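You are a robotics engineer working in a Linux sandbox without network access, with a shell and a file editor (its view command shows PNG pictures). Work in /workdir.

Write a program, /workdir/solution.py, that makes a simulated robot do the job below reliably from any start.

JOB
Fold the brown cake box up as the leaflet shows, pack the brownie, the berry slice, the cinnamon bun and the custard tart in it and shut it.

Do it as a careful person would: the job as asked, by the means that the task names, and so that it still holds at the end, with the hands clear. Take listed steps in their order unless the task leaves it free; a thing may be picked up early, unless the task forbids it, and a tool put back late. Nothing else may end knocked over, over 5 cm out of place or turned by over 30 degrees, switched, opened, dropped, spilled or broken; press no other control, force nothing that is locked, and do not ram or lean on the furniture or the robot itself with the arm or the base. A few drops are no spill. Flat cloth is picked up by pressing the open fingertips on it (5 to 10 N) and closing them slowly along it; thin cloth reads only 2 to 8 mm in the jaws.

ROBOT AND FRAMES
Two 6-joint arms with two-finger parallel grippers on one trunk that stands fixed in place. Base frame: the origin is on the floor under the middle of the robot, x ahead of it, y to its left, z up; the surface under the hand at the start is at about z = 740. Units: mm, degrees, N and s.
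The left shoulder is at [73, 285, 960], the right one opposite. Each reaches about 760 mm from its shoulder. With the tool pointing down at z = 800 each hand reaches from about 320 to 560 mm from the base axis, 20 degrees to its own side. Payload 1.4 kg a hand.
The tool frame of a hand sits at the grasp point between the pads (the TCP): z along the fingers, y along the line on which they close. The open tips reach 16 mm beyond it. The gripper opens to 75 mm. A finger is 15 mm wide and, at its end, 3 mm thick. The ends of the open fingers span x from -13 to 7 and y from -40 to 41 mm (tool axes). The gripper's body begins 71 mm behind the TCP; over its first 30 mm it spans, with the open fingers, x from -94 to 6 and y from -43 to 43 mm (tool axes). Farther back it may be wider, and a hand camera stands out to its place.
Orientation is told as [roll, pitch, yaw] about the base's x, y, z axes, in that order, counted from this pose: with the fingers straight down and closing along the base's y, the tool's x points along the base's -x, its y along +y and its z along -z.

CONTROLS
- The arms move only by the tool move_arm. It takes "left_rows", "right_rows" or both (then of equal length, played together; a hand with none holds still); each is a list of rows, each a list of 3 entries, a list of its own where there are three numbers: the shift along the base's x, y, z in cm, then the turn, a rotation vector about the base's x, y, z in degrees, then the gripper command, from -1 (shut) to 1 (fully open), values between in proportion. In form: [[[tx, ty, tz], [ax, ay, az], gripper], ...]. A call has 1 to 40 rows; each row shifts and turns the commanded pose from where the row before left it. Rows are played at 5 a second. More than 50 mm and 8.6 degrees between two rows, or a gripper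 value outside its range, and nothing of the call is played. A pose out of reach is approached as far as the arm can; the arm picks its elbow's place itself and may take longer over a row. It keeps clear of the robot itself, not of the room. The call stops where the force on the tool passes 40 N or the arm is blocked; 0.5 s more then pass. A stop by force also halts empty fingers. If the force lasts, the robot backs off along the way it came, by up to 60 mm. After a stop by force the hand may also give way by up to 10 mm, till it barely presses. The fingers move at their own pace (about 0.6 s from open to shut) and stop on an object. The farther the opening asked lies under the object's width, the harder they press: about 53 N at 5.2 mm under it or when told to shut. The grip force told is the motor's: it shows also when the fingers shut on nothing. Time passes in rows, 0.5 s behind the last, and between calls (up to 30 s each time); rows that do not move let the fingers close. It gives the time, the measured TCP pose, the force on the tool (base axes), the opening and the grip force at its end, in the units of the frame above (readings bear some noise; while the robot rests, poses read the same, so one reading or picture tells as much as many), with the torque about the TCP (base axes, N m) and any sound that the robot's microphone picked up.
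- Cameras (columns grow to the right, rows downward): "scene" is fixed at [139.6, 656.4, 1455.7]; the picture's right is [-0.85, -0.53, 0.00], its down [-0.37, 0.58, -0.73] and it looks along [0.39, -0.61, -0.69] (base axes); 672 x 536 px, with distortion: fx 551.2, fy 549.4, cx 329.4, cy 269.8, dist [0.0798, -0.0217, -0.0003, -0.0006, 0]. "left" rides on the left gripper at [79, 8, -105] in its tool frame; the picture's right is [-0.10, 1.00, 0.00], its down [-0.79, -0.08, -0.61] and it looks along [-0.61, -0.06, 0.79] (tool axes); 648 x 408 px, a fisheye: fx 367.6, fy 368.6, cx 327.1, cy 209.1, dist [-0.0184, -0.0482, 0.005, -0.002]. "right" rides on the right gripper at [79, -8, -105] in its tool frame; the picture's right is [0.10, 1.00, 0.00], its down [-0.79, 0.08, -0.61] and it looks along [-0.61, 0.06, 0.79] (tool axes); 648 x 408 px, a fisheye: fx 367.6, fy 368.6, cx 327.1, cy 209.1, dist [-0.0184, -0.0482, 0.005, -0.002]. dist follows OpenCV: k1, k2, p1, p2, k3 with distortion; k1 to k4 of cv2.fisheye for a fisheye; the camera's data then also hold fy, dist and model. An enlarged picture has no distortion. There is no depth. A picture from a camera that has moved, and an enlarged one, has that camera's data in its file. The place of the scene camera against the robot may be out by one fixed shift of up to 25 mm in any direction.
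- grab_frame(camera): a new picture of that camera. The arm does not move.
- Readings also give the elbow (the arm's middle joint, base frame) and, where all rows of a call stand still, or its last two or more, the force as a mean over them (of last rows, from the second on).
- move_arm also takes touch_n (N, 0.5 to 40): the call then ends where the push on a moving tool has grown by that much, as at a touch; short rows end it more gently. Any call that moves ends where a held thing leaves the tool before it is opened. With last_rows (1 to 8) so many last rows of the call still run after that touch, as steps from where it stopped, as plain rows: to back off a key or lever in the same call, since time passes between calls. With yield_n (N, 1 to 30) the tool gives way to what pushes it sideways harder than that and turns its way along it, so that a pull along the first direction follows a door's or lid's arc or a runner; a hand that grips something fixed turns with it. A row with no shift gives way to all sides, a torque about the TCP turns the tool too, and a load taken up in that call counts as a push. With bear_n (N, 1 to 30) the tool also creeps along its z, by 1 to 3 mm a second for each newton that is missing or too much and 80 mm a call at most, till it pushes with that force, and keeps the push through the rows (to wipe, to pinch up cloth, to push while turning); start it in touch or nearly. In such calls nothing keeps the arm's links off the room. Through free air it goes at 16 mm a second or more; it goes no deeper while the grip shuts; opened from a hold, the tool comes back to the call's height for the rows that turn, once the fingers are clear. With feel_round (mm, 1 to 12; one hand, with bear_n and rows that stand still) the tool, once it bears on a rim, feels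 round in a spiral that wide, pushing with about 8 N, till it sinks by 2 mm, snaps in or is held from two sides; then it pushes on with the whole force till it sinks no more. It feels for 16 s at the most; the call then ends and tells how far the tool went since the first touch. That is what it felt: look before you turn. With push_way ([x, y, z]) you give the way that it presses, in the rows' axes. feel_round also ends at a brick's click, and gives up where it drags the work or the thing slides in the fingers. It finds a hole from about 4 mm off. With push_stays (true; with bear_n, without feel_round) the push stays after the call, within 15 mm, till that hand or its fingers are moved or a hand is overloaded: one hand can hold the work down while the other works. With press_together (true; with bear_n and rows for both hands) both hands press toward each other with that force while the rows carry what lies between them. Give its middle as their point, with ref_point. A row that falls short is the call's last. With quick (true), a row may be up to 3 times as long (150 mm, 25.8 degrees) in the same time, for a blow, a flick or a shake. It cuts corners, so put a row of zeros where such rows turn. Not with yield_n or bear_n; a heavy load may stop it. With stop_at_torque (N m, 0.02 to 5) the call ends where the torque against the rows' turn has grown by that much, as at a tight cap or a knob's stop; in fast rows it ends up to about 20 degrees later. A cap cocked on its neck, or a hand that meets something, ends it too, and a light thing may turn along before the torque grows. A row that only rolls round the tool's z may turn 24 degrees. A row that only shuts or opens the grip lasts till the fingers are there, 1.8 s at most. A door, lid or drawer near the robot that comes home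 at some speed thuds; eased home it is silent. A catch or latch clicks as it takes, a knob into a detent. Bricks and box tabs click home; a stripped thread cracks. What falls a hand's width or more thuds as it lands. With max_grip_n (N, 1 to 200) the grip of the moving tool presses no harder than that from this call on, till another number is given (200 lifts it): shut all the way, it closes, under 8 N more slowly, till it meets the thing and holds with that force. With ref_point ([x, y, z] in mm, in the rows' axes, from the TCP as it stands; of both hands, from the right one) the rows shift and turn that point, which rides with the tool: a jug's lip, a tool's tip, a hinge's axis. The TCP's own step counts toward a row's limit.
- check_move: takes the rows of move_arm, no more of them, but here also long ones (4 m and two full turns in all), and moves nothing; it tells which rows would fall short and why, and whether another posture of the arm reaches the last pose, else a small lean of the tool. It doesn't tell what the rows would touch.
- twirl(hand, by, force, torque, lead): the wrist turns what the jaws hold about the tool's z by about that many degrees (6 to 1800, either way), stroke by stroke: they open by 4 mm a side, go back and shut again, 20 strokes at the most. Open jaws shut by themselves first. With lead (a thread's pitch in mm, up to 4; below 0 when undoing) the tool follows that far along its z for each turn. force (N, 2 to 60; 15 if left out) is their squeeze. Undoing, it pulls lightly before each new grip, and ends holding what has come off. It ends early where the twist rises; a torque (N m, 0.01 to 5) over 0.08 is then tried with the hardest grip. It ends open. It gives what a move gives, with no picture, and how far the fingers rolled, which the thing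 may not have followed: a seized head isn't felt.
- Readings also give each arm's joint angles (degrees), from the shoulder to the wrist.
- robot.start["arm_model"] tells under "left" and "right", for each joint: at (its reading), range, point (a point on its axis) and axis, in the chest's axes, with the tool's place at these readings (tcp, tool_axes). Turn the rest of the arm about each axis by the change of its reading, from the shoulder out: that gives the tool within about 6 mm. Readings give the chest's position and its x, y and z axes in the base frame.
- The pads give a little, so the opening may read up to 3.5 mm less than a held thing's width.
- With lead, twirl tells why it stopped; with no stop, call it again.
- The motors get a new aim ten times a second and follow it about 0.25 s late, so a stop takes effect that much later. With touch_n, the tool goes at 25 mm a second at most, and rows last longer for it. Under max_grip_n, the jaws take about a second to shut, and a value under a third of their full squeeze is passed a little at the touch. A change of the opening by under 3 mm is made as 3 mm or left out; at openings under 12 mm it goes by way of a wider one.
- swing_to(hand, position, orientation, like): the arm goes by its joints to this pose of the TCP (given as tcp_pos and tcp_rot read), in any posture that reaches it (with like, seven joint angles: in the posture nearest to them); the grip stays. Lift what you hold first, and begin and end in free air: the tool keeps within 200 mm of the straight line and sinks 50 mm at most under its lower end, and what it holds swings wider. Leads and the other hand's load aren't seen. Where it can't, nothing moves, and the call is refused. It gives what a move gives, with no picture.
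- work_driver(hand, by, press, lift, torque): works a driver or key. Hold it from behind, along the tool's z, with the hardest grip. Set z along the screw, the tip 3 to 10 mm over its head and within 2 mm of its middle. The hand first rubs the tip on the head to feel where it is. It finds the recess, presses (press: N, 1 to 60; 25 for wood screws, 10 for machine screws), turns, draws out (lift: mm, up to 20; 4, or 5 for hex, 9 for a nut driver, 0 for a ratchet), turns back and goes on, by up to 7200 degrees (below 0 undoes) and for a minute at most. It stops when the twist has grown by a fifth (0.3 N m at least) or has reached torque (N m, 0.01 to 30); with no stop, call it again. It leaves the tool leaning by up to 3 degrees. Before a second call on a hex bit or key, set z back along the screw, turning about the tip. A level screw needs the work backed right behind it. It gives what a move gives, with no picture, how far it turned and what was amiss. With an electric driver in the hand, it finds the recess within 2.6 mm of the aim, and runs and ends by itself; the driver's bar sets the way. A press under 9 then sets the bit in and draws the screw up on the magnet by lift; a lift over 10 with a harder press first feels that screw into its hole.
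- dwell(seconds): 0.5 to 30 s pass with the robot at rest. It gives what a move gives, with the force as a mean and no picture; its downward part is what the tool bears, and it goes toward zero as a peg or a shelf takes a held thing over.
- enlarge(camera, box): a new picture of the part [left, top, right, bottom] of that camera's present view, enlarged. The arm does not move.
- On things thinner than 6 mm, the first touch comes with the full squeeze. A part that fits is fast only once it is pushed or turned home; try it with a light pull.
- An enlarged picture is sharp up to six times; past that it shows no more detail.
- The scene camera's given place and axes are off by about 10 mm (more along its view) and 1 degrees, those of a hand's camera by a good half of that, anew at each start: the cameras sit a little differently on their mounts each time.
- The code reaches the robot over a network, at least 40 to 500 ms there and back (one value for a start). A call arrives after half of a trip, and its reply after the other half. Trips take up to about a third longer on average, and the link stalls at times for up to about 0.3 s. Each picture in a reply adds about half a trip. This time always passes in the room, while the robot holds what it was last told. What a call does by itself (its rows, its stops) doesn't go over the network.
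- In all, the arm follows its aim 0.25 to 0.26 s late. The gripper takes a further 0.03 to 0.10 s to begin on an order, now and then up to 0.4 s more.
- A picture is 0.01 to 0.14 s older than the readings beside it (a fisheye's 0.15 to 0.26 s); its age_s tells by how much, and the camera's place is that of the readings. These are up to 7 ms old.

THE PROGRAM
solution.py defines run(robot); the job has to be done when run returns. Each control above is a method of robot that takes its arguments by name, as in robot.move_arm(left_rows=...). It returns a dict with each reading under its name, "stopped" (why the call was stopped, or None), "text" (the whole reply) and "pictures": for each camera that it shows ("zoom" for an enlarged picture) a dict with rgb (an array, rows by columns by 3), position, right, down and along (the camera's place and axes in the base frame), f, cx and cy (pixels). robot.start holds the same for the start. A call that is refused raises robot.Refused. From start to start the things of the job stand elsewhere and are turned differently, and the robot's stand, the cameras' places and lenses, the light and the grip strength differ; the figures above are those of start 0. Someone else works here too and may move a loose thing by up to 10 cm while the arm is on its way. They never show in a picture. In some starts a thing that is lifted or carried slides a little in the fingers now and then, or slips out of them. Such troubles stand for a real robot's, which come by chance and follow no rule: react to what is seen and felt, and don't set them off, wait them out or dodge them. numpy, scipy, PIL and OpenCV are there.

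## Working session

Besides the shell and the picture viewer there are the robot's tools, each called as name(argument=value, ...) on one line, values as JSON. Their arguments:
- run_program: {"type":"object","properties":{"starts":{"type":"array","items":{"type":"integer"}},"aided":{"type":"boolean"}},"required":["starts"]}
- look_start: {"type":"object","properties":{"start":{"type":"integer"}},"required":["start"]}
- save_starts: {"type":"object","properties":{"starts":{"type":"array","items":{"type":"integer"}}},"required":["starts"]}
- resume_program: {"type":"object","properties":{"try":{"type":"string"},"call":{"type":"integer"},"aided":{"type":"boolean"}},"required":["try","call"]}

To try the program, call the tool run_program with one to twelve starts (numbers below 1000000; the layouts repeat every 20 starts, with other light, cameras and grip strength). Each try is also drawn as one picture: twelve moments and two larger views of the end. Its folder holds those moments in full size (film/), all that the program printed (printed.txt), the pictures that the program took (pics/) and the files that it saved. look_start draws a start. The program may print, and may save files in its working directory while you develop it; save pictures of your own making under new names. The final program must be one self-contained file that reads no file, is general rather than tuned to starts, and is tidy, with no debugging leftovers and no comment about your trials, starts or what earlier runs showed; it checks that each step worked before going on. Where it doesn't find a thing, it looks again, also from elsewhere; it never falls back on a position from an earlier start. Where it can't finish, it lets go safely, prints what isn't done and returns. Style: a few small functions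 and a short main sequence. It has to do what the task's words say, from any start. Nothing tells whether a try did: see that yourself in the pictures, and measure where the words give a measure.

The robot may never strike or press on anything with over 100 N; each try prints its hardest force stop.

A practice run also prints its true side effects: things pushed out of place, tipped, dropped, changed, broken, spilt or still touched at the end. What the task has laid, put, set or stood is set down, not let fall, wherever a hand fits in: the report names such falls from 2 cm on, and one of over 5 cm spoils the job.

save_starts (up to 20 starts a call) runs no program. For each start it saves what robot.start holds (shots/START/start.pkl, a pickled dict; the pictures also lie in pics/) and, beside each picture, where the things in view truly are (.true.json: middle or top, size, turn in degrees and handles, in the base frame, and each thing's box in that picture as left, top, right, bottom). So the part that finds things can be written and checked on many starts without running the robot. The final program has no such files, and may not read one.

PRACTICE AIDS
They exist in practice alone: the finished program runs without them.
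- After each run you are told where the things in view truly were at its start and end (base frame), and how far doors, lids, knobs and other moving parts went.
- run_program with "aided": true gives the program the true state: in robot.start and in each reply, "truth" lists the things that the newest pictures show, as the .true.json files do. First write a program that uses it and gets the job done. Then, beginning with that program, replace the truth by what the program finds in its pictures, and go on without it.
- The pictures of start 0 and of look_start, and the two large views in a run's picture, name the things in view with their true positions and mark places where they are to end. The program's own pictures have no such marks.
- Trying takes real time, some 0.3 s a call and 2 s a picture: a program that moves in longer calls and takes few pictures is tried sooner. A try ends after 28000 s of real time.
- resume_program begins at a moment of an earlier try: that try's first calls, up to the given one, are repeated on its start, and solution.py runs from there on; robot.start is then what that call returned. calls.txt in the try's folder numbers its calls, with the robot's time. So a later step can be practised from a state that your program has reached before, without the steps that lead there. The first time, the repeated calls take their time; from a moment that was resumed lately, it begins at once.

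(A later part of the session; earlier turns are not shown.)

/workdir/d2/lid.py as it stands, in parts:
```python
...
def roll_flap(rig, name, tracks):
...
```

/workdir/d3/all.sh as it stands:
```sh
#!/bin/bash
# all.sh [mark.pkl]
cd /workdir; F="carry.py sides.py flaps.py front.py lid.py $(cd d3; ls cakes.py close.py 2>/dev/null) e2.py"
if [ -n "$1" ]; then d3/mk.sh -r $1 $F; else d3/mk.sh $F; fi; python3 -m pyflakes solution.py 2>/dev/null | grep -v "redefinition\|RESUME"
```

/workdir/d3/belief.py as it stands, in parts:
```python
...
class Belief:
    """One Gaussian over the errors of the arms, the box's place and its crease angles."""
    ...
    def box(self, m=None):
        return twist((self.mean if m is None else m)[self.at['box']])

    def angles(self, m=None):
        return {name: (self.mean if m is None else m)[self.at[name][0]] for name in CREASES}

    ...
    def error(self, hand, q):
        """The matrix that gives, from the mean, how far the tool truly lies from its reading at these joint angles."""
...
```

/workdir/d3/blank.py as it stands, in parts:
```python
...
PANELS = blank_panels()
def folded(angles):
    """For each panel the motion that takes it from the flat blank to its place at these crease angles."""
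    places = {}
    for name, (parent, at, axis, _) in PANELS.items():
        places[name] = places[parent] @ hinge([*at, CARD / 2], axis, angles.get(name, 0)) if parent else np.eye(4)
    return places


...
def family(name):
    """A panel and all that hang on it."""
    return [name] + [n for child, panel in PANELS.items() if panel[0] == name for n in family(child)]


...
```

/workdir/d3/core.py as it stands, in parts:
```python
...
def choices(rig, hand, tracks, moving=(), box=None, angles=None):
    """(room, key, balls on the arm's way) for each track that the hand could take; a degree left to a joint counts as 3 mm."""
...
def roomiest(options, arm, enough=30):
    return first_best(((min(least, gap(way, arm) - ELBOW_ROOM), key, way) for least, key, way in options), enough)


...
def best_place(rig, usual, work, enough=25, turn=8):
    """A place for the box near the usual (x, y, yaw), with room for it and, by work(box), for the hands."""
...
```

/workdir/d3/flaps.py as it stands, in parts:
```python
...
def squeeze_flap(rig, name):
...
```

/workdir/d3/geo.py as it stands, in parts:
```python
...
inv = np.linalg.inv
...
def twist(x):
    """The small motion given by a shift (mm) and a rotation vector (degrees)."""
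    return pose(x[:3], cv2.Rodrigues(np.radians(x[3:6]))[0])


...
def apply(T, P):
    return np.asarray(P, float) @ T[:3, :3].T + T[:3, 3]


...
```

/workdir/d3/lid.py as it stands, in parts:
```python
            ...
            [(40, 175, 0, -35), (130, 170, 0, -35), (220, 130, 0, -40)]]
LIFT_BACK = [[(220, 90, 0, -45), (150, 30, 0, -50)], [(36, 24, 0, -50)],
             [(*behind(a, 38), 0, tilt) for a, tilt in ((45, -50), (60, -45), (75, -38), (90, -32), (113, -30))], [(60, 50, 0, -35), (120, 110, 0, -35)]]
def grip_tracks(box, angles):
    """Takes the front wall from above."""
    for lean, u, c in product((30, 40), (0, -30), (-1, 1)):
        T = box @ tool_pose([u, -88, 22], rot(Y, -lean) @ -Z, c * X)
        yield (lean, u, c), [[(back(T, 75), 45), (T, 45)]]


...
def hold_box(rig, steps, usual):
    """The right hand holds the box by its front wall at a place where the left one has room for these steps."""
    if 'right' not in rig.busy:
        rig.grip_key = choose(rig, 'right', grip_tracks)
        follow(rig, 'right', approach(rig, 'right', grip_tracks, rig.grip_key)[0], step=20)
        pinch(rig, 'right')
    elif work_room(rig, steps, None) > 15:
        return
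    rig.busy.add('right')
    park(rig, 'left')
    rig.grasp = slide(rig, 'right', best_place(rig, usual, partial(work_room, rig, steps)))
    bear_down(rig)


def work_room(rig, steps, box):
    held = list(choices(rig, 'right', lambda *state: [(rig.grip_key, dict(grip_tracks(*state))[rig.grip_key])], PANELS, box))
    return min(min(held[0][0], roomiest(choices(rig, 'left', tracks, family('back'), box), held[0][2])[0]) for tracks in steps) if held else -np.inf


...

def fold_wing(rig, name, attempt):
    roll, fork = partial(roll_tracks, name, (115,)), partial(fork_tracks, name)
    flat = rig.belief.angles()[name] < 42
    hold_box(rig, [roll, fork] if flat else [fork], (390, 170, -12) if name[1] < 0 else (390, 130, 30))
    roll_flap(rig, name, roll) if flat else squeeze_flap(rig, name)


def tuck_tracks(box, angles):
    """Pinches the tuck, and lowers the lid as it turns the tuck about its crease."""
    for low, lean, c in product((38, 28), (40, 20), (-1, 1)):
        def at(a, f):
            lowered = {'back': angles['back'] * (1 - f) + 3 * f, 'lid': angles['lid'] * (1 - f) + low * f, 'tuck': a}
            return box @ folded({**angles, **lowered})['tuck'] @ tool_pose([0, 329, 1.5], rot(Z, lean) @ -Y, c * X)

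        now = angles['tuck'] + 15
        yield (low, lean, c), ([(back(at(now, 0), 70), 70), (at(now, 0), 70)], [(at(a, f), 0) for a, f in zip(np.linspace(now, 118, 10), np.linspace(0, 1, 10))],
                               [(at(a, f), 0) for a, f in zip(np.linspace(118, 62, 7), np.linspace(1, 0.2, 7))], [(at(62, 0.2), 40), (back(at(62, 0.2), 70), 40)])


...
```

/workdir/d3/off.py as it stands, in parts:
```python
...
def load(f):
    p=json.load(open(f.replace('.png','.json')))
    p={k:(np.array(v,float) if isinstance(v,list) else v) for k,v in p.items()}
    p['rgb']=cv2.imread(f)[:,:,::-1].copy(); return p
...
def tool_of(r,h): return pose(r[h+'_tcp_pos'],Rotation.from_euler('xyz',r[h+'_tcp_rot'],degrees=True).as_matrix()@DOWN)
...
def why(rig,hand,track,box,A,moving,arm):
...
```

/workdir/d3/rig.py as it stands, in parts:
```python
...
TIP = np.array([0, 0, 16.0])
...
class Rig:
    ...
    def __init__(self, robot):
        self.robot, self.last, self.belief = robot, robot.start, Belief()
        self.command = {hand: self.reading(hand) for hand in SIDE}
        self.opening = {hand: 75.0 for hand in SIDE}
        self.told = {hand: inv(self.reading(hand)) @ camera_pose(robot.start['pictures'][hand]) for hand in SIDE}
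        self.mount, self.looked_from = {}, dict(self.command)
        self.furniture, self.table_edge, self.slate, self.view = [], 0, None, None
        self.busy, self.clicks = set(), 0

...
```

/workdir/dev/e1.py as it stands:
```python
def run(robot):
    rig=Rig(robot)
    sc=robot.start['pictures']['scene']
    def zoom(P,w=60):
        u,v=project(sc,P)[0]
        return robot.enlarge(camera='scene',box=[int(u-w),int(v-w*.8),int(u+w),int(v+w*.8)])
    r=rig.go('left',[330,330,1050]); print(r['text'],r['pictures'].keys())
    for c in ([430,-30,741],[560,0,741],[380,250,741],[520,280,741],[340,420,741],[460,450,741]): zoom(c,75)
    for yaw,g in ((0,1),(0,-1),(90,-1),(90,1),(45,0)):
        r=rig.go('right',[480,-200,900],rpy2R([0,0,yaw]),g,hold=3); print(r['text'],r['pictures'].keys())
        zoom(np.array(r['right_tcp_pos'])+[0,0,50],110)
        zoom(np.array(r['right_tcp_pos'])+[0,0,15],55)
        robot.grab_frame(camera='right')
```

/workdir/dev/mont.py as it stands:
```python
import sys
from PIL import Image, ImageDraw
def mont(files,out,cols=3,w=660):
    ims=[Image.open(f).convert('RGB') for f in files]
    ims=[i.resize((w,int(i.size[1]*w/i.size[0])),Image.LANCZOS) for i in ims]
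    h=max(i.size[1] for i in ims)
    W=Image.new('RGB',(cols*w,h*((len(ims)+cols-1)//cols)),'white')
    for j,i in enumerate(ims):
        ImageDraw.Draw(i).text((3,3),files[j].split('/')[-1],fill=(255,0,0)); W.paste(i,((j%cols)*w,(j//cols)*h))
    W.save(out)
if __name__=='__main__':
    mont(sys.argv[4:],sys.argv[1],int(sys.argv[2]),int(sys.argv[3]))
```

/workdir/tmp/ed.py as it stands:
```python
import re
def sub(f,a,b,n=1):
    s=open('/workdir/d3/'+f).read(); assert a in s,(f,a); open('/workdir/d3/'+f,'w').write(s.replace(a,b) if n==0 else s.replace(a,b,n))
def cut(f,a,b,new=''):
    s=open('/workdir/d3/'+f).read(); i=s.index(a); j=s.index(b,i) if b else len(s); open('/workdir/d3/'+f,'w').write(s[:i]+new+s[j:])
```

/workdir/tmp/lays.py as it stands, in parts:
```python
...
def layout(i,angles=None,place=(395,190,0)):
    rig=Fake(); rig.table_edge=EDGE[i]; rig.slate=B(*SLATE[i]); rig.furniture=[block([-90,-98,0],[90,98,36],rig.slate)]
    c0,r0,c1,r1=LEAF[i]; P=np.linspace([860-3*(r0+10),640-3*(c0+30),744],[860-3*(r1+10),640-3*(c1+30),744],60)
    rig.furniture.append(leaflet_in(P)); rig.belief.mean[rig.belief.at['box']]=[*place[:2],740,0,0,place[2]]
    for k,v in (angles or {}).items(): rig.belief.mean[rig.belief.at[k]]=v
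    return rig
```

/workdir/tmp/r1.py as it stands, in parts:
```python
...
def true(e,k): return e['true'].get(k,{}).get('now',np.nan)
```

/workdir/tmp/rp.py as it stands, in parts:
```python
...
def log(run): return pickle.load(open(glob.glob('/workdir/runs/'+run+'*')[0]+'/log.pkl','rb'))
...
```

```bash
cd /workdir && python3 - <<'E'
exec(open('tmp/ed.py').read())
sub('lid.py',"[[(220, 90, 0, -45), (150, 30, 0, -50)], [(36, 24, 0, -50)],","[[(265, 75, 0, -50), (200, 25, 0, -55)], [(36, 24, 0, -50)],")
sub('rig.py',"self.furniture, self.table_edge, self.slate, self.view = [], 0, None, None\n        self.busy, self.clicks = set(), 0","self.furniture, self.table_edge, self.slate, self.view = [], 0, None, None\n        self.busy, self.clicks, self.grip_key, self.grasp = set(), 0, None, None")
sub('lid.py',"best_place(rig, usual, partial(work_room, rig, steps)))","best_place(rig, usual, partial(work_room, rig, steps), 18))")
sub('lid.py',"elif work_room(rig, steps, None) > 15:","elif work_room(rig, steps, None) > 8:")
E
d3/all.sh runs/075_start25/mark_d.pkl
```

```text
resume at call 350
```

resume_program(try="runs/075_start25", call=350, aided=true)

```text
start 25: the program ran to its end; ended at 1311 s after 152 calls; force stops 0; side effects: cake box front is still touched; cake box inner is still touched; picture: runs/076_start25/film.png
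truly, at the start (base frame, mm): brown cake box middle [423.0, 241.0, 741.0], turned 2.0 degrees; brownie middle [516.0, -66.0, 759.0], turned -34.0 degrees; brown cake box inside top [423.0, 242.0, 743.0], turned 2.0 degrees; berry slice middle [587.0, -119.0, 759.0], turned -40.0 degrees; cinnamon bun middle [459.0, -141.0, 761.0], turned -17.0 degrees; custard tart middle [531.0, -193.0, 759.0], turned -37.0 degrees; brown cake box left front ear middle [315.0, 120.0, 741.0], turned to -0.0 degrees (shut 90.0, open 0.0); brown cake box left side middle [311.0, 237.0, 741.0], turned to 0.0 degrees (shut 90.0, open 0.0); brown cake box front wall middle [426.0, 123.0, 741.0], turned to -0.0 degrees (shut 90.0, open 0.0); brown cake box wall top middle [427.0, 94.0, 741.0], turned to -0.0 degrees (shut 90.0, open 0.0); brown cake box inner wall middle [428.0, 66.0, 741.0], turned to 0.0 degrees (shut 90.0, open 0.0); brown cake box left back ear middle [308.0, 354.0, 741.0], turned to 0.0 degrees (shut 90.0, open 0.0); brown cake box right front ear middle [538.0, 126.0, 741.0], turned to -0.0 degrees (shut 90.0, open 0.0); brown cake box right side middle [535.0, 244.0, 741.0], turned to 0.0 degrees (shut 90.0, open 0.0); brown cake box back wall middle [420.0, 358.0, 741.0], turned to -0.0 degrees (shut 90.0, open 0.0); brown cake box right back ear middle [532.0, 360.0, 741.0], turned to 0.0 degrees (shut 90.0, open 0.0)
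truly, at the end (base frame, mm): brown cake box middle [403.0, 177.0, 741.0], turned -1.0 degrees; brownie middle [516.0, -66.0, 759.0], turned -34.0 degrees; brown cake box inside top [403.0, 179.0, 743.0], turned -1.0 degrees; berry slice middle [587.0, -119.0, 759.0], turned -40.0 degrees; cinnamon bun middle [459.0, -141.0, 761.0], turned -17.0 degrees; custard tart middle [531.0, -193.0, 759.0], turned -37.0 degrees; brown cake box inner wall middle [402.0, 92.0, 768.0], turned to 94.5 degrees (shut 90.0, open 0.0); brown cake box front wall middle [402.0, 86.0, 767.0], turned to 90.5 degrees (shut 90.0, open 0.0); brown cake box wall top middle [402.0, 89.0, 793.0], turned to 86.1 degrees (shut 90.0, open 0.0); brown cake box left front ear middle [345.0, 90.0, 766.0], turned to 89.9 degrees (shut 90.0, open 0.0); brown cake box left side middle [317.0, 178.0, 767.0], turned to 91.1 degrees (shut 90.0, open 0.0); brown cake box right side middle [490.0, 176.0, 767.0], turned to 89.1 degrees (shut 90.0, open 0.0); brown cake box left lid wing middle [326.0, 338.0, 847.0], turned to 97.0 degrees (shut 90.0, open 0.0); brown cake box lid flap middle [406.0, 377.0, 932.0], turned to 59.9 degrees (shut 90.0, open 0.0); brown cake box lid middle [405.0, 353.0, 836.0], turned to 47.6 degrees (shut 90.0, open 0.0); brown cake box left back ear middle [347.0, 265.0, 766.0], turned to 92.3 degrees (shut 90.0, open 0.0)
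truly, parts that move: brown cake box left front ear turns from 90 (shut) to 0 (open) degrees: -0 at the start, -0 to 90.4 on the way, 89.9 at the end; brown cake box left side turns from 90 (shut) to 0 (open) degrees: 0 at the start, 0 to 91.7 on the way, 91.1 at the end; brown cake box front wall turns from 90 (shut) to 0 (open) degrees: -0 at the start, -0 to 90.5 on the way, 90.5 at the end; brown cake box wall top turns from 90 (shut) to 0 (open) degrees: -0 at the start, -0 to 98.3 on the way, 86.1 at the end; brown cake box inner wall turns from 90 (shut) to 0 (open) degrees: 0 at the start, 0 to 108.9 on the way, 94.5 at the end; brown cake box left back ear turns from 90 (shut) to 0 (open) degrees: 0 at the start, 0 to 92.4 on the way, 92.3 at the end; brown cake box right front ear turns from 90 (shut) to 0 (open) degrees: -0 at the start, -0 to 90.5 on the way, 90 at the end; brown cake box right side turns from 90 (shut) to 0 (open) degrees: 0 at the start, 0 to 90 on the way, 89.1 at the end
== mark d call 350 830s T[377 139 742 -20.0 ear++=86 ear-+=92 side-=91 side+=89 rim=81 inner=98 front=90 ear+-=90 ear--=90]
  room 28 (30, 0, -1)
  place room 25 [390. 130.   5.]
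  room 46 (0, 1, 20)
  lifted -0 103
     front=89/90 rim=82/82 inner=98/99 lid=42/43 side-=90/91 ear--=90/90 ear-+=92/92 side+=89/89 ear+-=90/90 ear++=85/86 
  lifted 90 28
     back=43/90 lid=50/53 ear++=85/90 
== mark e call 379 912s T[396 128 741 4.0 ear++=90 back=90 lid=53]
  place room 9 [430. 170.   4.]
  room 11 (115, 12, -15, 0, 1)
  rolled 108 w2.4 [-3. -1. -0.]
     back=29/39 tuck=-0/-8 wing-=51/52 
  room 30 (-25, 1)
Another try to fold a wing in: the left hand missed the card.
     back=35/34 lid=46/46 tuck=-6/-9 
  room 25 (40, 0, -1)
  place room 24 [410. 170. -12.]
  room 34 (-25, 1)
Another try to fold a wing in: the left hand missed the card.
     back=29/30 lid=41/40 tuck=-9/-7 wing-=54/56 
  room 24 (40, 0, -1)
  place room 24 [410. 170. -12.]
  room 52 (-25, 1)
  squeezed 56 w2.4
     
  squeezed 131 w7.0
     lid=51/50 tuck=-6/-6 wing-=71/73 
  squeezed 172 w5.9
     wing-=96/97 
  place room 4 [370. 155.  14.]
  room 17 (115, 12, 0, 0, -1)
  rolled 115 w2.2 [-4. -0. -1.]
     back=32/29 lid=46/48 wing+=58/59 
  room 12 (0, -1)
  squeezed 172 w3.8
     wing+=95/98 
  place room 24 [400. 170.   0.]
  room 33 (38, 40, -1)
  rolled 116 w1.9 [ 3. -1. -2.]
     rim=82/86 back=18/29 tuck=56/60 
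== mark f call 502 1310s T[403 177 741 -1.0 ear++=86 back=29 rim=86 lid=48 inner=94 wing-=97 tuck=60 wing+=98]
```

```bash
cd /workdir && ls runs/076_start25/ | tr '\n' ' '; cat tmp/tr.py; python3 dev/mont.py tmp/m.jpg 3 520 $(ls runs/076_start25/v*.jpg | sed -n 6,17p)
```

```text
calls.txt film film.png log.pkl mark_d.pkl mark_e.pkl mark_f.pkl pics printed.txt solution.py v002_right.jpg v008_left.jpg v017_left.jpg v019_left.jpg v028_left.jpg v034_left.jpg v043_left.jpg v045_left.jpg v047_left.jpg v055_left.jpg v058_right.jpg v065_left.jpg v073_left.jpg v076_right.jpg v083_left.jpg v090_left.jpg v092_left.jpg v099_left.jpg v101_left.jpg v108_left.jpg v114_left.jpg v123_left.jpg v125_left.jpg v132_left.jpg v138_left.jpg v147_left.jpg v149_left.jpg v151_left.jpg exec(open('/workdir/tmp/rp.py').read().split("if __name__")[0])
def trace(run,hand,t0,t1,names=()):
    b=Belief(); 
    for k,e in enumerate(log(run)):
        if 'pic' in e: b.mean=e['mean']; continue
        r=e['r']
        if t0<=r['clock']<=t1:
            q=np.delete(np.array(r[hand+'_joint angles'],float),2); T=inv(b.box())@tool_of(r,hand)@twist(b.error(hand,q)@b.mean); w=r[hand+'_width']
            C=inv(b.box())@e['cmd'][hand]@twist(b.error(hand,q)@b.mean)
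            tr={t['name'].replace('brown cake box','').strip():t for t in r.get('truth') or []}
            print(k,'%.0f'%r['clock'],*apply(T,[[0,-w/2,16],[0,w/2,16]]).round(),'cmd',apply(C,TIP).round(),'w%.0f'%w,'F',(-np.array(r[hand+'_ft_force'])@b.box()[:3,:3]).round(),[round(tr[n]['now']) if n in tr else None for n in names],tr.get('',{}).get('centre'),tr.get('',{}).get('yaw'))
if __name__=='__main__': trace(sys.argv[1],sys.argv[2],float(sys.argv[3]),float(sys.argv[4]),sys.argv[5].split(',') if len(sys.argv)>5 else ())
```

View /workdir/tmp/m.jpg

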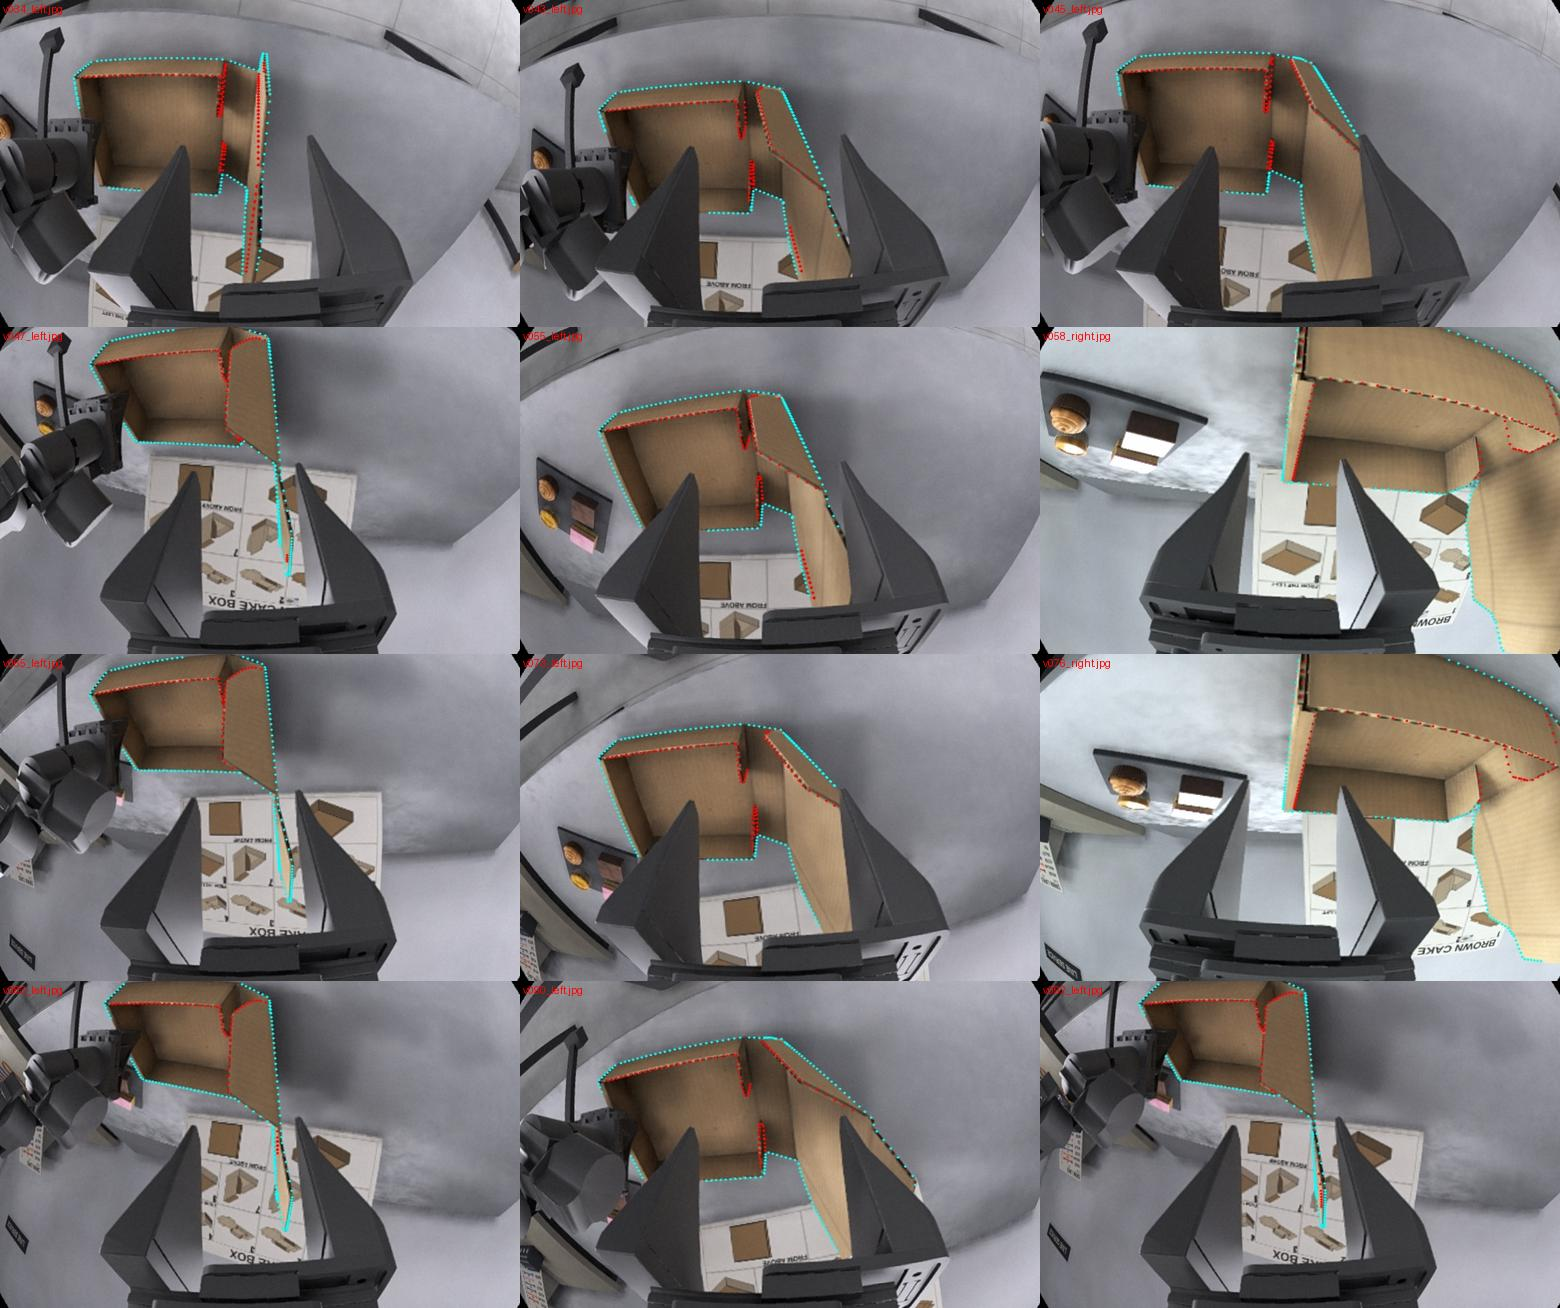

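```bash
cd /workdir && python3 - <<'E'
import os
exec(open('/workdir/tmp/rp.py').read().split("if __name__")[0])
b=Belief()
for k,e in enumerate(log('076_start25')):
    if 'pic' in e: b.mean=e['mean']; continue
    if 47<k<55 or 83<k<90 or 92<k<99 or 101<k<108 or 125<k<132:
        r=e['r']; hand='left'
        q=np.delete(np.array(r[hand+'_joint angles'],float),2); L=b.box()@folded(b.angles())['lid']; T=inv(L)@tool_of(r,hand)@twist(b.error(hand,q)@b.mean); w=r[hand+'_width']
        C=inv(L)@e['cmd'][hand]@twist(b.error(hand,q)@b.mean)
        tr={t['name'].replace('brown cake box','').strip():t for t in r.get('truth') or []}
        print(k,'%.0f'%r['clock'],*apply(T,[[0,-w/2,16],[0,w/2,16]]).round(),'cmd',apply(C,TIP).round(),'w%.0f'%w,'F',(-np.array(r[hand+'_ft_force'])@L[:3,:3]).round(),[round(tr[n]['now']) if n in tr else None for n in ('left lid wing','right lid wing','lid','back wall')],tr.get('',{}).get('centre'),tr.get('',{}).get('yaw'),tr.get('',{}).get('tilt'),'R',np.round(r['right_tcp_pos']),np.round(r['right_tcp_rot']),r['right_width'])
E
cat tmp/rp.py | head -20
```

```text
48 995 [-140.  282.   31.] [-139.  282.   -9.] cmd [-138.  282.   12.] w40 F [-0. -1. -1.] [52, None, 50, None] [447.0, 167.0, 741.0] 1.0 0 R [438.  82. 773.] [ -4. -36.   7.] 8.9
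49 998 [-75. 277.  24.] [-75. 276.  -8.] cmd [-54. 282.   7.] w32 F [ 7. -2.  1.] [83, None, 60, None] [458.0, 165.0, 742.0] -4.0 0 R [441.  81. 772.] [ -3. -37.   4.] 9.2
50 1002 [-71. 278.   7.] [-71. 278.   7.] cmd [-54. 282.   7.] w0 F [ 5. -1. -0.] [91, None, 60, None] [457.0, 164.0, 741.0] -4.0 0 R [441.  81. 772.] [ -3. -37.   5.] 9.2
51 1006 [-89. 357.  29.] [-89. 357.  -6.] cmd [-89. 359.  12.] w35 F [ 1.  2. -0.] [56, None, 46, None] [452.0, 164.0, 741.0] -1.0 0 R [440.  80. 772.] [ -4. -37.   7.] 8.9
52 1010 [-89. 357.  29.] [-89. 357.  -6.] cmd [-89. 359.  12.] w35 F [-1.  1. -0.] [56, None, 46, None] [450.0, 166.0, 741.0] 0.0 0 R [411.  83. 845.] [ -4. -37.   7.] 43.7
53 1015 [-89. 357.  29.] [-89. 357.  -6.] cmd [-89. 359.  12.] w35 F [-1.  1. -0.] [56, 0, 46, 34] [450.0, 166.0, 741.0] 0.0 0 R [ 251. -561.  958.] [ -1.  -1. -51.] 74.8
54 1018 [-107.  319.   78.] [-107.  332.    4.] cmd [-105.  326.   41.] w75 F [ 0. -1. -0.] [56, 0, 46, 34] [450.0, 166.0, 741.0] 0.0 0 R [ 251. -560.  958.] [ -0.  -1. -51.] 74.8
84 1103 [-137.  283.   32.] [-137.  283.   -8.] cmd [-138.  281.   12.] w40 F [-0. -1.  0.] [56, None, 41, None] [416.0, 169.0, 741.0] -13.0 0 R [384.  88. 769.] [ -4. -42.  -6.] 8.6
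85 1106 [-55. 282.  24.] [-54. 282.  -8.] cmd [-54. 281.   7.] w32 F [ 1. -0. -0.] [56, None, 42, None] [416.0, 169.0, 741.0] -13.0 0 R [385.  88. 769.] [ -4. -42.  -6.] 8.6
86 1110 [-53. 282.   5.] [-53. 282.   3.] cmd [-54. 281.   7.] w2 F [ 0. -0.  1.] [56, None, 43, None] [416.0, 169.0, 741.0] -13.0 0 R [385.  88. 769.] [ -4. -42.  -6.] 8.6
87 1112 [-53. 282.  30.] [-53. 282. -20.] cmd [-54. 281.   7.] w50 F [-1.  0.  1.] [56, None, 43, None] [416.0, 169.0, 741.0] -13.0 0 R [385.  88. 769.] [ -4. -42.  -6.] 8.6
88 1116 [-131.  350.   40.] [-131.  350.  -10.] cmd [-131.  349.   17.] w50 F [ 1.  1. -1.] [56, None, None, None] [415.0, 169.0, 741.0] -13.0 0 R [385.  88. 769.] [ -4. -42.  -6.] 8.6
89 1118 [-103.  305.  105.] [-101.  330.   34.] cmd [-105.  317.   70.] w75 F [ 2.  0. -0.] [56, None, 43, None] [415.0, 169.0, 741.0] -13.0 0 R [385.  88. 769.] [ -4. -42.  -6.] 8.6
93 1128 [-139.  282.   31.] [-139.  282.   -9.] cmd [-138.  282.   12.] w40 F [-0.  0.  0.] [56, None, 43, None] [415.0, 169.0, 741.0] -13.0 0 R [385.  87. 769.] [ -5. -42.  -6.] 8.6
94 1131 [-71. 277.  29.] [-71. 276.  -4.] cmd [-54. 282.   7.] w32 F [ 7.  0. -1.] [96, None, 54, None] [424.0, 166.0, 741.0] -16.0 0 R [388.  86. 770.] [ -3. -43.  -9.] 8.9
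95 1138 [-70. 277.  11.] [-70. 277.   4.] cmd [-54. 282.   7.] w7 F [ 6. -1.  0.] [131, None, 55, None] [425.0, 166.0, 741.0] -17.0 0 R [388.  86. 770.] [ -3. -43.  -9.] 8.9
96 1139 [-67. 277.  33.] [-67. 277. -17.] cmd [-54. 282.   7.] w50 F [ 4. -0. -0.] [105, None, 52, None] [425.0, 165.0, 741.0] -17.0 0 R [388.  86. 770.] [ -3. -43.  -9.] 8.9
97 1143 [-132.  348.   39.] [-132.  349.  -11.] cmd [-132.  350.   17.] w50 F [ 1.  1. -2.] [73, None, None, None] [423.0, 165.0, 741.0] -16.0 0 R [388.  86. 769.] [ -4. -43.  -8.] 8.9
98 1145 [-104.  306.  102.] [-104.  329.   30.] cmd [-105.  319.   66.] w75 F [1. 1. 0.] [73, None, 50, None] [423.0, 165.0, 741.0] -15.0 0 R [388.  86. 769.] [ -4. -43.  -8.] 8.9
102 1154 [-137.  283.   32.] [-136.  283.   -8.] cmd [-138.  282.   12.] w40 F [-0. -0.  1.] [73, None, 50, None] [422.0, 165.0, 741.0] -15.0 0 R [388.  86. 769.] [ -4. -43.  -8.] 8.9
103 1157 [-68. 278.  28.] [-68. 278.  -4.] cmd [-54. 282.   7.] w32 F [ 6. -0. -1.] [130, None, 55, None] [422.0, 165.0, 741.0] -15.0 0 R [388.  86. 769.] [ -4. -43.  -8.] 8.9
104 1161 [-66. 279.   9.] [-66. 279.   3.] cmd [-54. 282.   7.] w6 F [ 2. -1.  1.] [172, None, 54, None] [422.0, 165.0, 741.0] -15.0 0 R [388.  85. 769.] [ -4. -43.  -8.] 8.9
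105 1163 [-56. 282.  32.] [-56. 282. -18.] cmd [-54. 282.   8.] w50 F [-0. -1.  0.] [97, None, 50, None] [423.0, 165.0, 741.0] -15.0 0 R [388.  85. 769.] [ -4. -43.  -8.] 8.9
106 1166 [-131.  350.   41.] [-131.  350.   -8.] cmd [-132.  350.   17.] w50 F [ 1.  2. -2.] [97, None, None, None] [422.0, 165.0, 741.0] -15.0 0 R [388.  85. 769.] [ -4. -43.  -8.] 8.9
107 1168 [-103.  320.   77.] [-103.  332.    3.] cmd [-105.  327.   40.] w75 F [ 0.  0. -0.] [97, None, 50, None] [422.0, 165.0, 741.0] -15.0 0 R [388.  85. 769.] [ -4. -43.  -8.] 8.9
126 1244 [125. 281.  32.] [125. 281.  -8.] cmd [126. 281.  11.] w40 F [-1. -2. -0.] [None, 59, 48, None] [365.0, 158.0, 741.0] 17.0 0 R [384.  73. 770.] [ -5. -45.  23.] 8.6
127 1247 [ 64. 279.  24.] [ 64. 279.  -8.] cmd [ 42. 281.   7.] w32 F [-6. -1. -1.] [None, 114, 52, None] [360.0, 157.0, 741.0] 20.0 0 R [383.  73. 770.] [ -6. -45.  25.] 8.9
128 1252 [ 63. 278.   4.] [ 63. 279.  -0.] cmd [ 42. 281.   7.] w4 F [-2. -0.  1.] [None, 172, 53, None] [360.0, 157.0, 741.0] 20.0 0 R [383.  73. 770.] [ -6. -45.  25.] 8.9
129 1254 [ 44. 280.  31.] [ 44. 280. -20.] cmd [ 42. 281.   7.] w50 F [1. 1. 1.] [None, 98, 48, None] [359.0, 157.0, 741.0] 20.0 0 R [383.  73. 770.] [ -6. -45.  25.] 8.9
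130 1257 [ 89. 355.  43.] [ 89. 355.  -7.] cmd [ 88. 356.  16.] w50 F [-0.  0. -0.] [None, 98, 48, None] [359.0, 157.0, 741.0] 20.0 0 R [383.  73. 770.] [ -6. -45.  25.] 8.9
131 1262 [-106.  317.   81.] [-106.  331.    7.] cmd [-105.  324.   43.] w75 F [-0. -1. -0.] [97, None, 48, None] [359.0, 157.0, 741.0] 20.0 0 R [383.  73. 770.] [ -6. -45.  25.] 8.9
import os,glob; os.environ['MODS']=os.environ.get('MODS','geo arm blank eye belief rig core survey')
exec(open('/workdir/d3/off.py').read())
def short(k): return k if isinstance(k, str) else k[0] + ''.join('-+'[s > 0] for s in k[1:])
def log(run): return pickle.load(open(glob.glob('/workdir/runs/'+run+'*')[0]+'/log.pkl','rb'))
def setup(e):
    h=e['cam']; pic=prepare(dict(e['pic'])); pic['clear']=np.unpackbits(e['clear'])[:408*648].reshape(408,648)>0
    b=Belief(); b.mean,b.cov=e['prior'][0].copy(),e['prior'][1].copy()
    q=np.delete(np.array(e['r'][h+'_joint angles'],float),2); err=b.error(h,q); read=camera_pose(pic)@inv(e['told'][h])
    return pic,b,lambda m: read@twist(err@m)@e['mount'][h]
def overlay(pic,b,cam,label=''):
    im=pic['rgb'].copy(); i,uv,n,o=visible_edges(pic,b.places(b.mean,cam)); dots(im,uv[o]); dots(im,uv[~o],(255,0,0)); cv2.putText(im,label,(5,20),0,.6,(255,255,0),2); return im
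def replay(run,which=None,show=()):
    ims=[]
    for k,e in enumerate(log(run)):
        if 'pic' not in e or which and k not in which: continue
        pic,b,cam=setup(e); u=b.unsure()
        if not u and not which: continue
        pri={c:(b.angles()[c],b.spread(c)[0]) for c in u}; t0=time.time()
        ok=b.update(pic,cam,e['span']); A=b.angles()
        tr=lambda c:e['true'].get(c,{}).get('now',np.nan)
```

```bash
cd /workdir && cat > tmp/o2.py <<'E'
import os
os.environ['MODS']='geo arm blank eye belief rig core survey carry sides flaps front lid'
exec(open('d3/off.py').read()); exec(open('tmp/lays.py').read())
base={('side',-1):90,('side',1):90,'front':90,'rim':82,'inner':98,**{('ear',s,t):90 for s in(-1,1) for t in (-1,1)},'back':35,'lid':48}
import sys
s=int(sys.argv[1]); name=('wing',s)
for w0,most in ((0,135),(0,125),(55,145)):
 for place in ([(410,170,-12),(430,170,4),(430,170,-25),(450,200,-10),(400,130,-30),(390,130,5)] if s<0 else [(390,130,30),(370,155,14),(390,130,5),(350,150,35),(370,100,20),(410,170,-12)]):
  out=[]
  for gk in ((30,0,-1),(40,0,-1)):
    rig=layout(10,{**base,name:w0},place); box=rig.belief.box(); A=rig.belief.angles()
    held=list(choices(rig,'right',lambda *s:[(gk,dict(grip_tracks(*s))[gk])],PANELS,box))
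    if not held: out.append('nohold'); continue
    tr=partial(roll_tracks,name,(most,))
    r=roomiest(choices(rig,'left',tr,family('back'),box),held[0][2])
    out.append('h%.0f r%.0f %s %s'%(held[0][0],r[0],r[1],why(rig,'left',dict(tr(box,A))[r[1]],box,A,family('back'),held[0][2]) if r[1] else ''))
  print(w0,most,place,' | '.join(out))
E
python3 tmp/o2.py -1 > tmp/a.txt & python3 tmp/o2.py 1 > tmp/b.txt; wait; cat tmp/a.txt; echo; cat tmp/b.txt
```

```text
0 135 (410, 170, -12) h28 r10 (135, 12, 0, 0, 1) card 10@0.1 arm 11@2.4 j6 22@1.12 | h24 r10 (135, 12, 0, 0, 1) card 10@0.1 arm 20@1.7 j6 22@1.12
0 135 (430, 170, 4) h28 r10 (135, 12, -15, 0, 1) card 10@0.1 j6 21@1.12 | h28 r10 (135, 12, -15, 0, 1) card 10@0.1 j6 21@1.12 arm 29@2.6
0 135 (430, 170, -25) h28 r10 (135, 12, 0, 0, 1) arm 10@1.8 card 10@0.1 j4 11@0.0 | h28 r10 (135, 12, 0, 0, 1) card 10@0.1 j4 11@0.0 arm 24@1.7
0 135 (450, 200, -10) h28 r10 (135, 12, 0, 0, 1) card 10@0.1 arm 12@2.4 j4 22@0.0 | h28 r10 (135, 12, 0, 0, 1) card 10@0.1 arm 20@2.5 j4 22@0.0
0 135 (400, 130, -30) h28 r10 (135, 12, 0, 0, 1) card 10@0.1 arm 11@1.8 j4 17@0.0 | h7 r10 (135, 12, 0, 0, 1) card 10@0.1 j4 17@0.0 arm 28@2.6
0 135 (390, 130, 5) h28 r4 (135, 12, -15, 0, 1) j6 4@1.12 card 10@0.1 | h28 r4 (135, 12, -15, 0, 1) j6 4@1.12 card 10@0.1 arm 29@2.6
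0 125 (410, 170, -12) h28 r10 (125, 12, 0, 0, 1) card 10@0.1 arm 11@1.9 | h24 r10 (125, 12, 0, 0, 1) card 10@0.1 arm 21@1.8
0 125 (430, 170, 4) h28 r10 (125, 12, -15, 0, 1) card 10@0.1 | h28 r10 (125, 12, -15, 0, 1) card 10@0.1
0 125 (430, 170, -25) h28 r10 (125, 12, 0, 0, 1) card 10@0.1 arm 11@1.9 j4 11@0.0 | h28 r10 (125, 12, 0, 0, 1) card 10@0.1 j4 11@0.0 arm 24@2.5
0 125 (450, 200, -10) h28 r10 (125, 12, 0, 0, 1) card 10@0.1 arm 12@1.9 j4 22@0.0 | h28 r10 (125, 12, 0, 0, 1) card 10@0.1 arm 20@1.8 j4 22@0.0
0 125 (400, 130, -30) h28 r10 (125, 12, 0, 0, 1) card 10@0.1 arm 12@2.4 j4 17@0.0 | h7 r10 (125, 12, 0, 0, 1) card 10@0.1 j4 17@0.0 arm 28@2.5
0 125 (390, 130, 5) h28 r10 (125, 12, -15, 0, 1) card 10@0.1 | h28 r10 (125, 12, -15, 0, 1) card 10@0.1
55 145 (410, 170, -12) h28 r2 (145, 30, 0, 0, -1) card 2@0.1 arm 4@1.4 j6 25@3.1 | h24 r2 (145, 30, 0, 0, -1) card 2@0.1 arm 10@1.2 j6 25@3.1
55 145 (430, 170, 4) h28 r15 (145, 12, 0, 0, -1) arm 15@2.6 | h28 r17 (145, 12, 0, 0, -1) arm 16@1.5
55 145 (430, 170, -25) h28 r-12 (145, 12, 0, 0, 1) card -12@0.1 arm 10@1.4 j4 11@0.0 | h28 r-12 (145, 12, 0, 0, 1) card -12@0.1 j4 11@0.0 arm 24@1.2
55 145 (450, 200, -10) h28 r2 (145, 30, 0, 0, -1) card 2@0.1 arm 6@1.4 j6 15@3.1 | h28 r2 (145, 30, 0, 0, -1) card 2@0.1 arm 11@1.2 j6 15@3.1
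55 145 (400, 130, -30) h28 r-12 (145, 12, 0, 0, 1) card -12@0.1 arm 11@2.5 j4 18@0.0 | h7 r-12 (145, 12, 0, 0, 1) card -12@0.1 j4 18@0.0 j6 24@1.12
55 145 (390, 130, 5) h28 r15 (145, 12, 0, 0, -1) arm 15@2.6 | h28 r16 (145, 12, 0, 0, -1) arm 16@1.5

0 135 (390, 130, 30) h28 r33 (135, 12, 0, 0, -1)  | h28 r33 (135, 12, 0, 0, -1) 
0 135 (370, 155, 14) h28 r6 (135, 30, 20, 15, -1) arm 6@1.9 card 8@0.1 j4 21@1.12 | h28 r8 (135, 30, 20, 15, -1) card 8@0.1 j4 21@1.12
0 135 (390, 130, 5) h28 r6 (135, 30, 20, 15, -1) j4 6@1.12 arm 6@1.9 card 8@0.1 | h28 r6 (135, 30, 20, 15, -1) j4 6@1.12 card 8@0.1 j6 24@1.12
0 135 (350, 150, 35) h28 r39 (135, 12, 0, 0, -1)  | h28 r39 (135, 12, 0, 0, -1) 
0 135 (370, 100, 20) h28 r26 (135, 12, 0, 0, -1) j4 26@0.0 | h28 r26 (135, 12, 0, 0, -1) j4 26@0.0
0 135 (410, 170, -12) h28 r-inf None  | h24 r-inf None 
0 125 (390, 130, 30) h28 r33 (125, 12, 0, 0, -1)  | h28 r33 (125, 12, 0, 0, -1) 
0 125 (370, 155, 14) h28 r10 (125, 12, 0, 0, -1) j4 10@0.0 | h28 r10 (125, 12, 0, 0, -1) j4 10@0.0
0 125 (390, 130, 5) h28 r7 (125, 30, 20, 15, -1) arm 6@1.10 card 8@0.1 j4 13@1.12 | h28 r8 (125, 30, 20, 15, -1) card 8@0.1 j4 13@1.12
0 125 (350, 150, 35) h28 r39 (125, 12, 0, 0, -1)  | h28 r39 (125, 12, 0, 0, -1) 
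0 125 (370, 100, 20) h28 r26 (125, 12, 0, 0, -1) j4 26@0.0 | h28 r26 (125, 12, 0, 0, -1) j4 26@0.0
0 125 (410, 170, -12) h28 r-inf None  | h24 r-inf None 
55 145 (390, 130, 30) h28 r36 (145, 12, 0, 0, -1)  | h28 r36 (145, 12, 0, 0, -1) 
55 145 (370, 155, 14) h28 r6 (145, 30, 20, 15, -1) arm 6@1.12 card 8@0.1 j6 10@1.12 | h28 r9 (145, 12, 20, 15, -1) card 9@0.1 j6 10@1.12 j4 14@1.12
55 145 (390, 130, 5) h28 r-12 (145, 12, 0, 0, 1) card -12@0.1 j6 8@0.1 j4 23@3.1 | h28 r-2 (145, 30, 20, 0, -1) arm -2@1.7 card 2@0.1 j6 10@1.12
55 145 (350, 150, 35) h28 r39 (145, 12, 0, 0, -1)  | h28 r39 (145, 12, 0, 0, -1) 
55 145 (370, 100, 20) h28 r21 (145, 12, 0, 0, -1) j6 21@1.12 | h28 r21 (145, 12, 0, 0, -1) j6 21@1.12
55 145 (410, 170, -12) h28 r-inf None  | h24 r-inf None 
```

```bash
cd /workdir && python3 - <<'E'
exec(open('tmp/ed.py').read())
cut('lid.py',"def fold_wing","def tuck_tracks",'''def fold_wing(rig, name, attempt):
    roll, fork = partial(roll_tracks, name, (135,)), partial(fork_tracks, name)
    flat = rig.belief.angles()[name] < (42, 61)[attempt % 2]
    hold_box(rig, [roll, fork] if flat else [fork], (430, 170, 0) if name[1] < 0 else (375, 140, 30))
    roll_flap(rig, name, roll) if flat else squeeze_flap(rig, name)


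''')
sub('lid.py',"partial(work_room, rig, steps), 18))","partial(work_room, rig, steps), 13))")
E
python3 - <<'E'
import json,glob,collections
S=collections.defaultdict(set)
for f in glob.glob('/workdir/shots/*/pics/000_scene.true.json'):
    for t in json.load(open(f))['things']:
        if 'box' not in t['name']: S[t['name']].add(json.dumps({k:v for k,v in t.items() if k in('size',)}))
for k,v in S.items(): print(k,v)
print([t for t in json.load(open(f))['things'] if 'box' not in t['name']])
E
ls runs/ | tail -32 | tr '\n' ' '; ls runs/073_start25/v*right*; ls shots
```

```text
brownie {'{"size": [52.0, 52.0, 22.0]}'}
berry slice {'{"size": [46.0, 58.0, 22.0]}'}
cinnamon bun {'{"size": [54.0, 54.0, 27.0]}'}
custard tart {'{"size": [54.0, 54.0, 22.0]}'}
serving slate {'{"size": [170.0, 190.0, 8.0]}'}
[{'name': 'brownie', 'centre': [450.0, -200.0, 759.0], 'size': [52.0, 52.0, 22.0], 'yaw': 31.0, 'tilt': 0, 'foot_top_z': [748.0, 770.0], 'box': [342, 342, 376, 372]}, {'name': 'berry slice', 'centre': [529.0, -158.0, 759.0], 'size': [46.0, 58.0, 22.0], 'yaw': 25.0, 'tilt': 0, 'foot_top_z': [748.0, 770.0], 'box': [367, 320, 402, 350]}, {'name': 'cinnamon bun', 'centre': [495.0, -283.0, 761.0], 'size': [54.0, 54.0, 27.0], 'yaw': 48.0, 'tilt': 0, 'foot_top_z': [748.0, 775.0], 'box': [380, 368, 407, 391]}, {'name': 'custard tart', 'centre': [572.0, -240.0, 759.0], 'size': [54.0, 54.0, 22.0], 'yaw': 28.0, 'tilt': 0, 'foot_top_z': [748.0, 770.0], 'box': [406, 343, 432, 367]}]
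063_start30 064_start30 065_start30 066_start30 067_start1 067_start13 067_start17 067_start3 067_start5 067_start7 068_start0 068_start11 068_start14 068_start2 069_start0 069_start14 069_start5 070_start0 070_start11 070_start17 070_start5 071_start21 071_start24 071_start27 071_start33 072_start24 072_start27 073_start23 073_start25 074_start25 075_start25 076_start25 runs/073_start25/v010_right.jpg
runs/073_start25/v011_right.jpg
runs/073_start25/v013_right.jpg
0
1
10
11
12
13
14
15
16
17
18
19
2
3
4
5
6
7
8
9
```

```bash
cd /workdir && python3 dev/mont.py tmp/m.jpg 3 600 $(for r in 073_start25 073_start23 072_start24 072_start27 071_start21 071_start33 070_start0 070_start11 069_start14; do ls runs/$r/v*right* | sed -n 2p; done)
```

```text
ls: cannot access 'runs/069_start14/v*right*': No such file or directory
```

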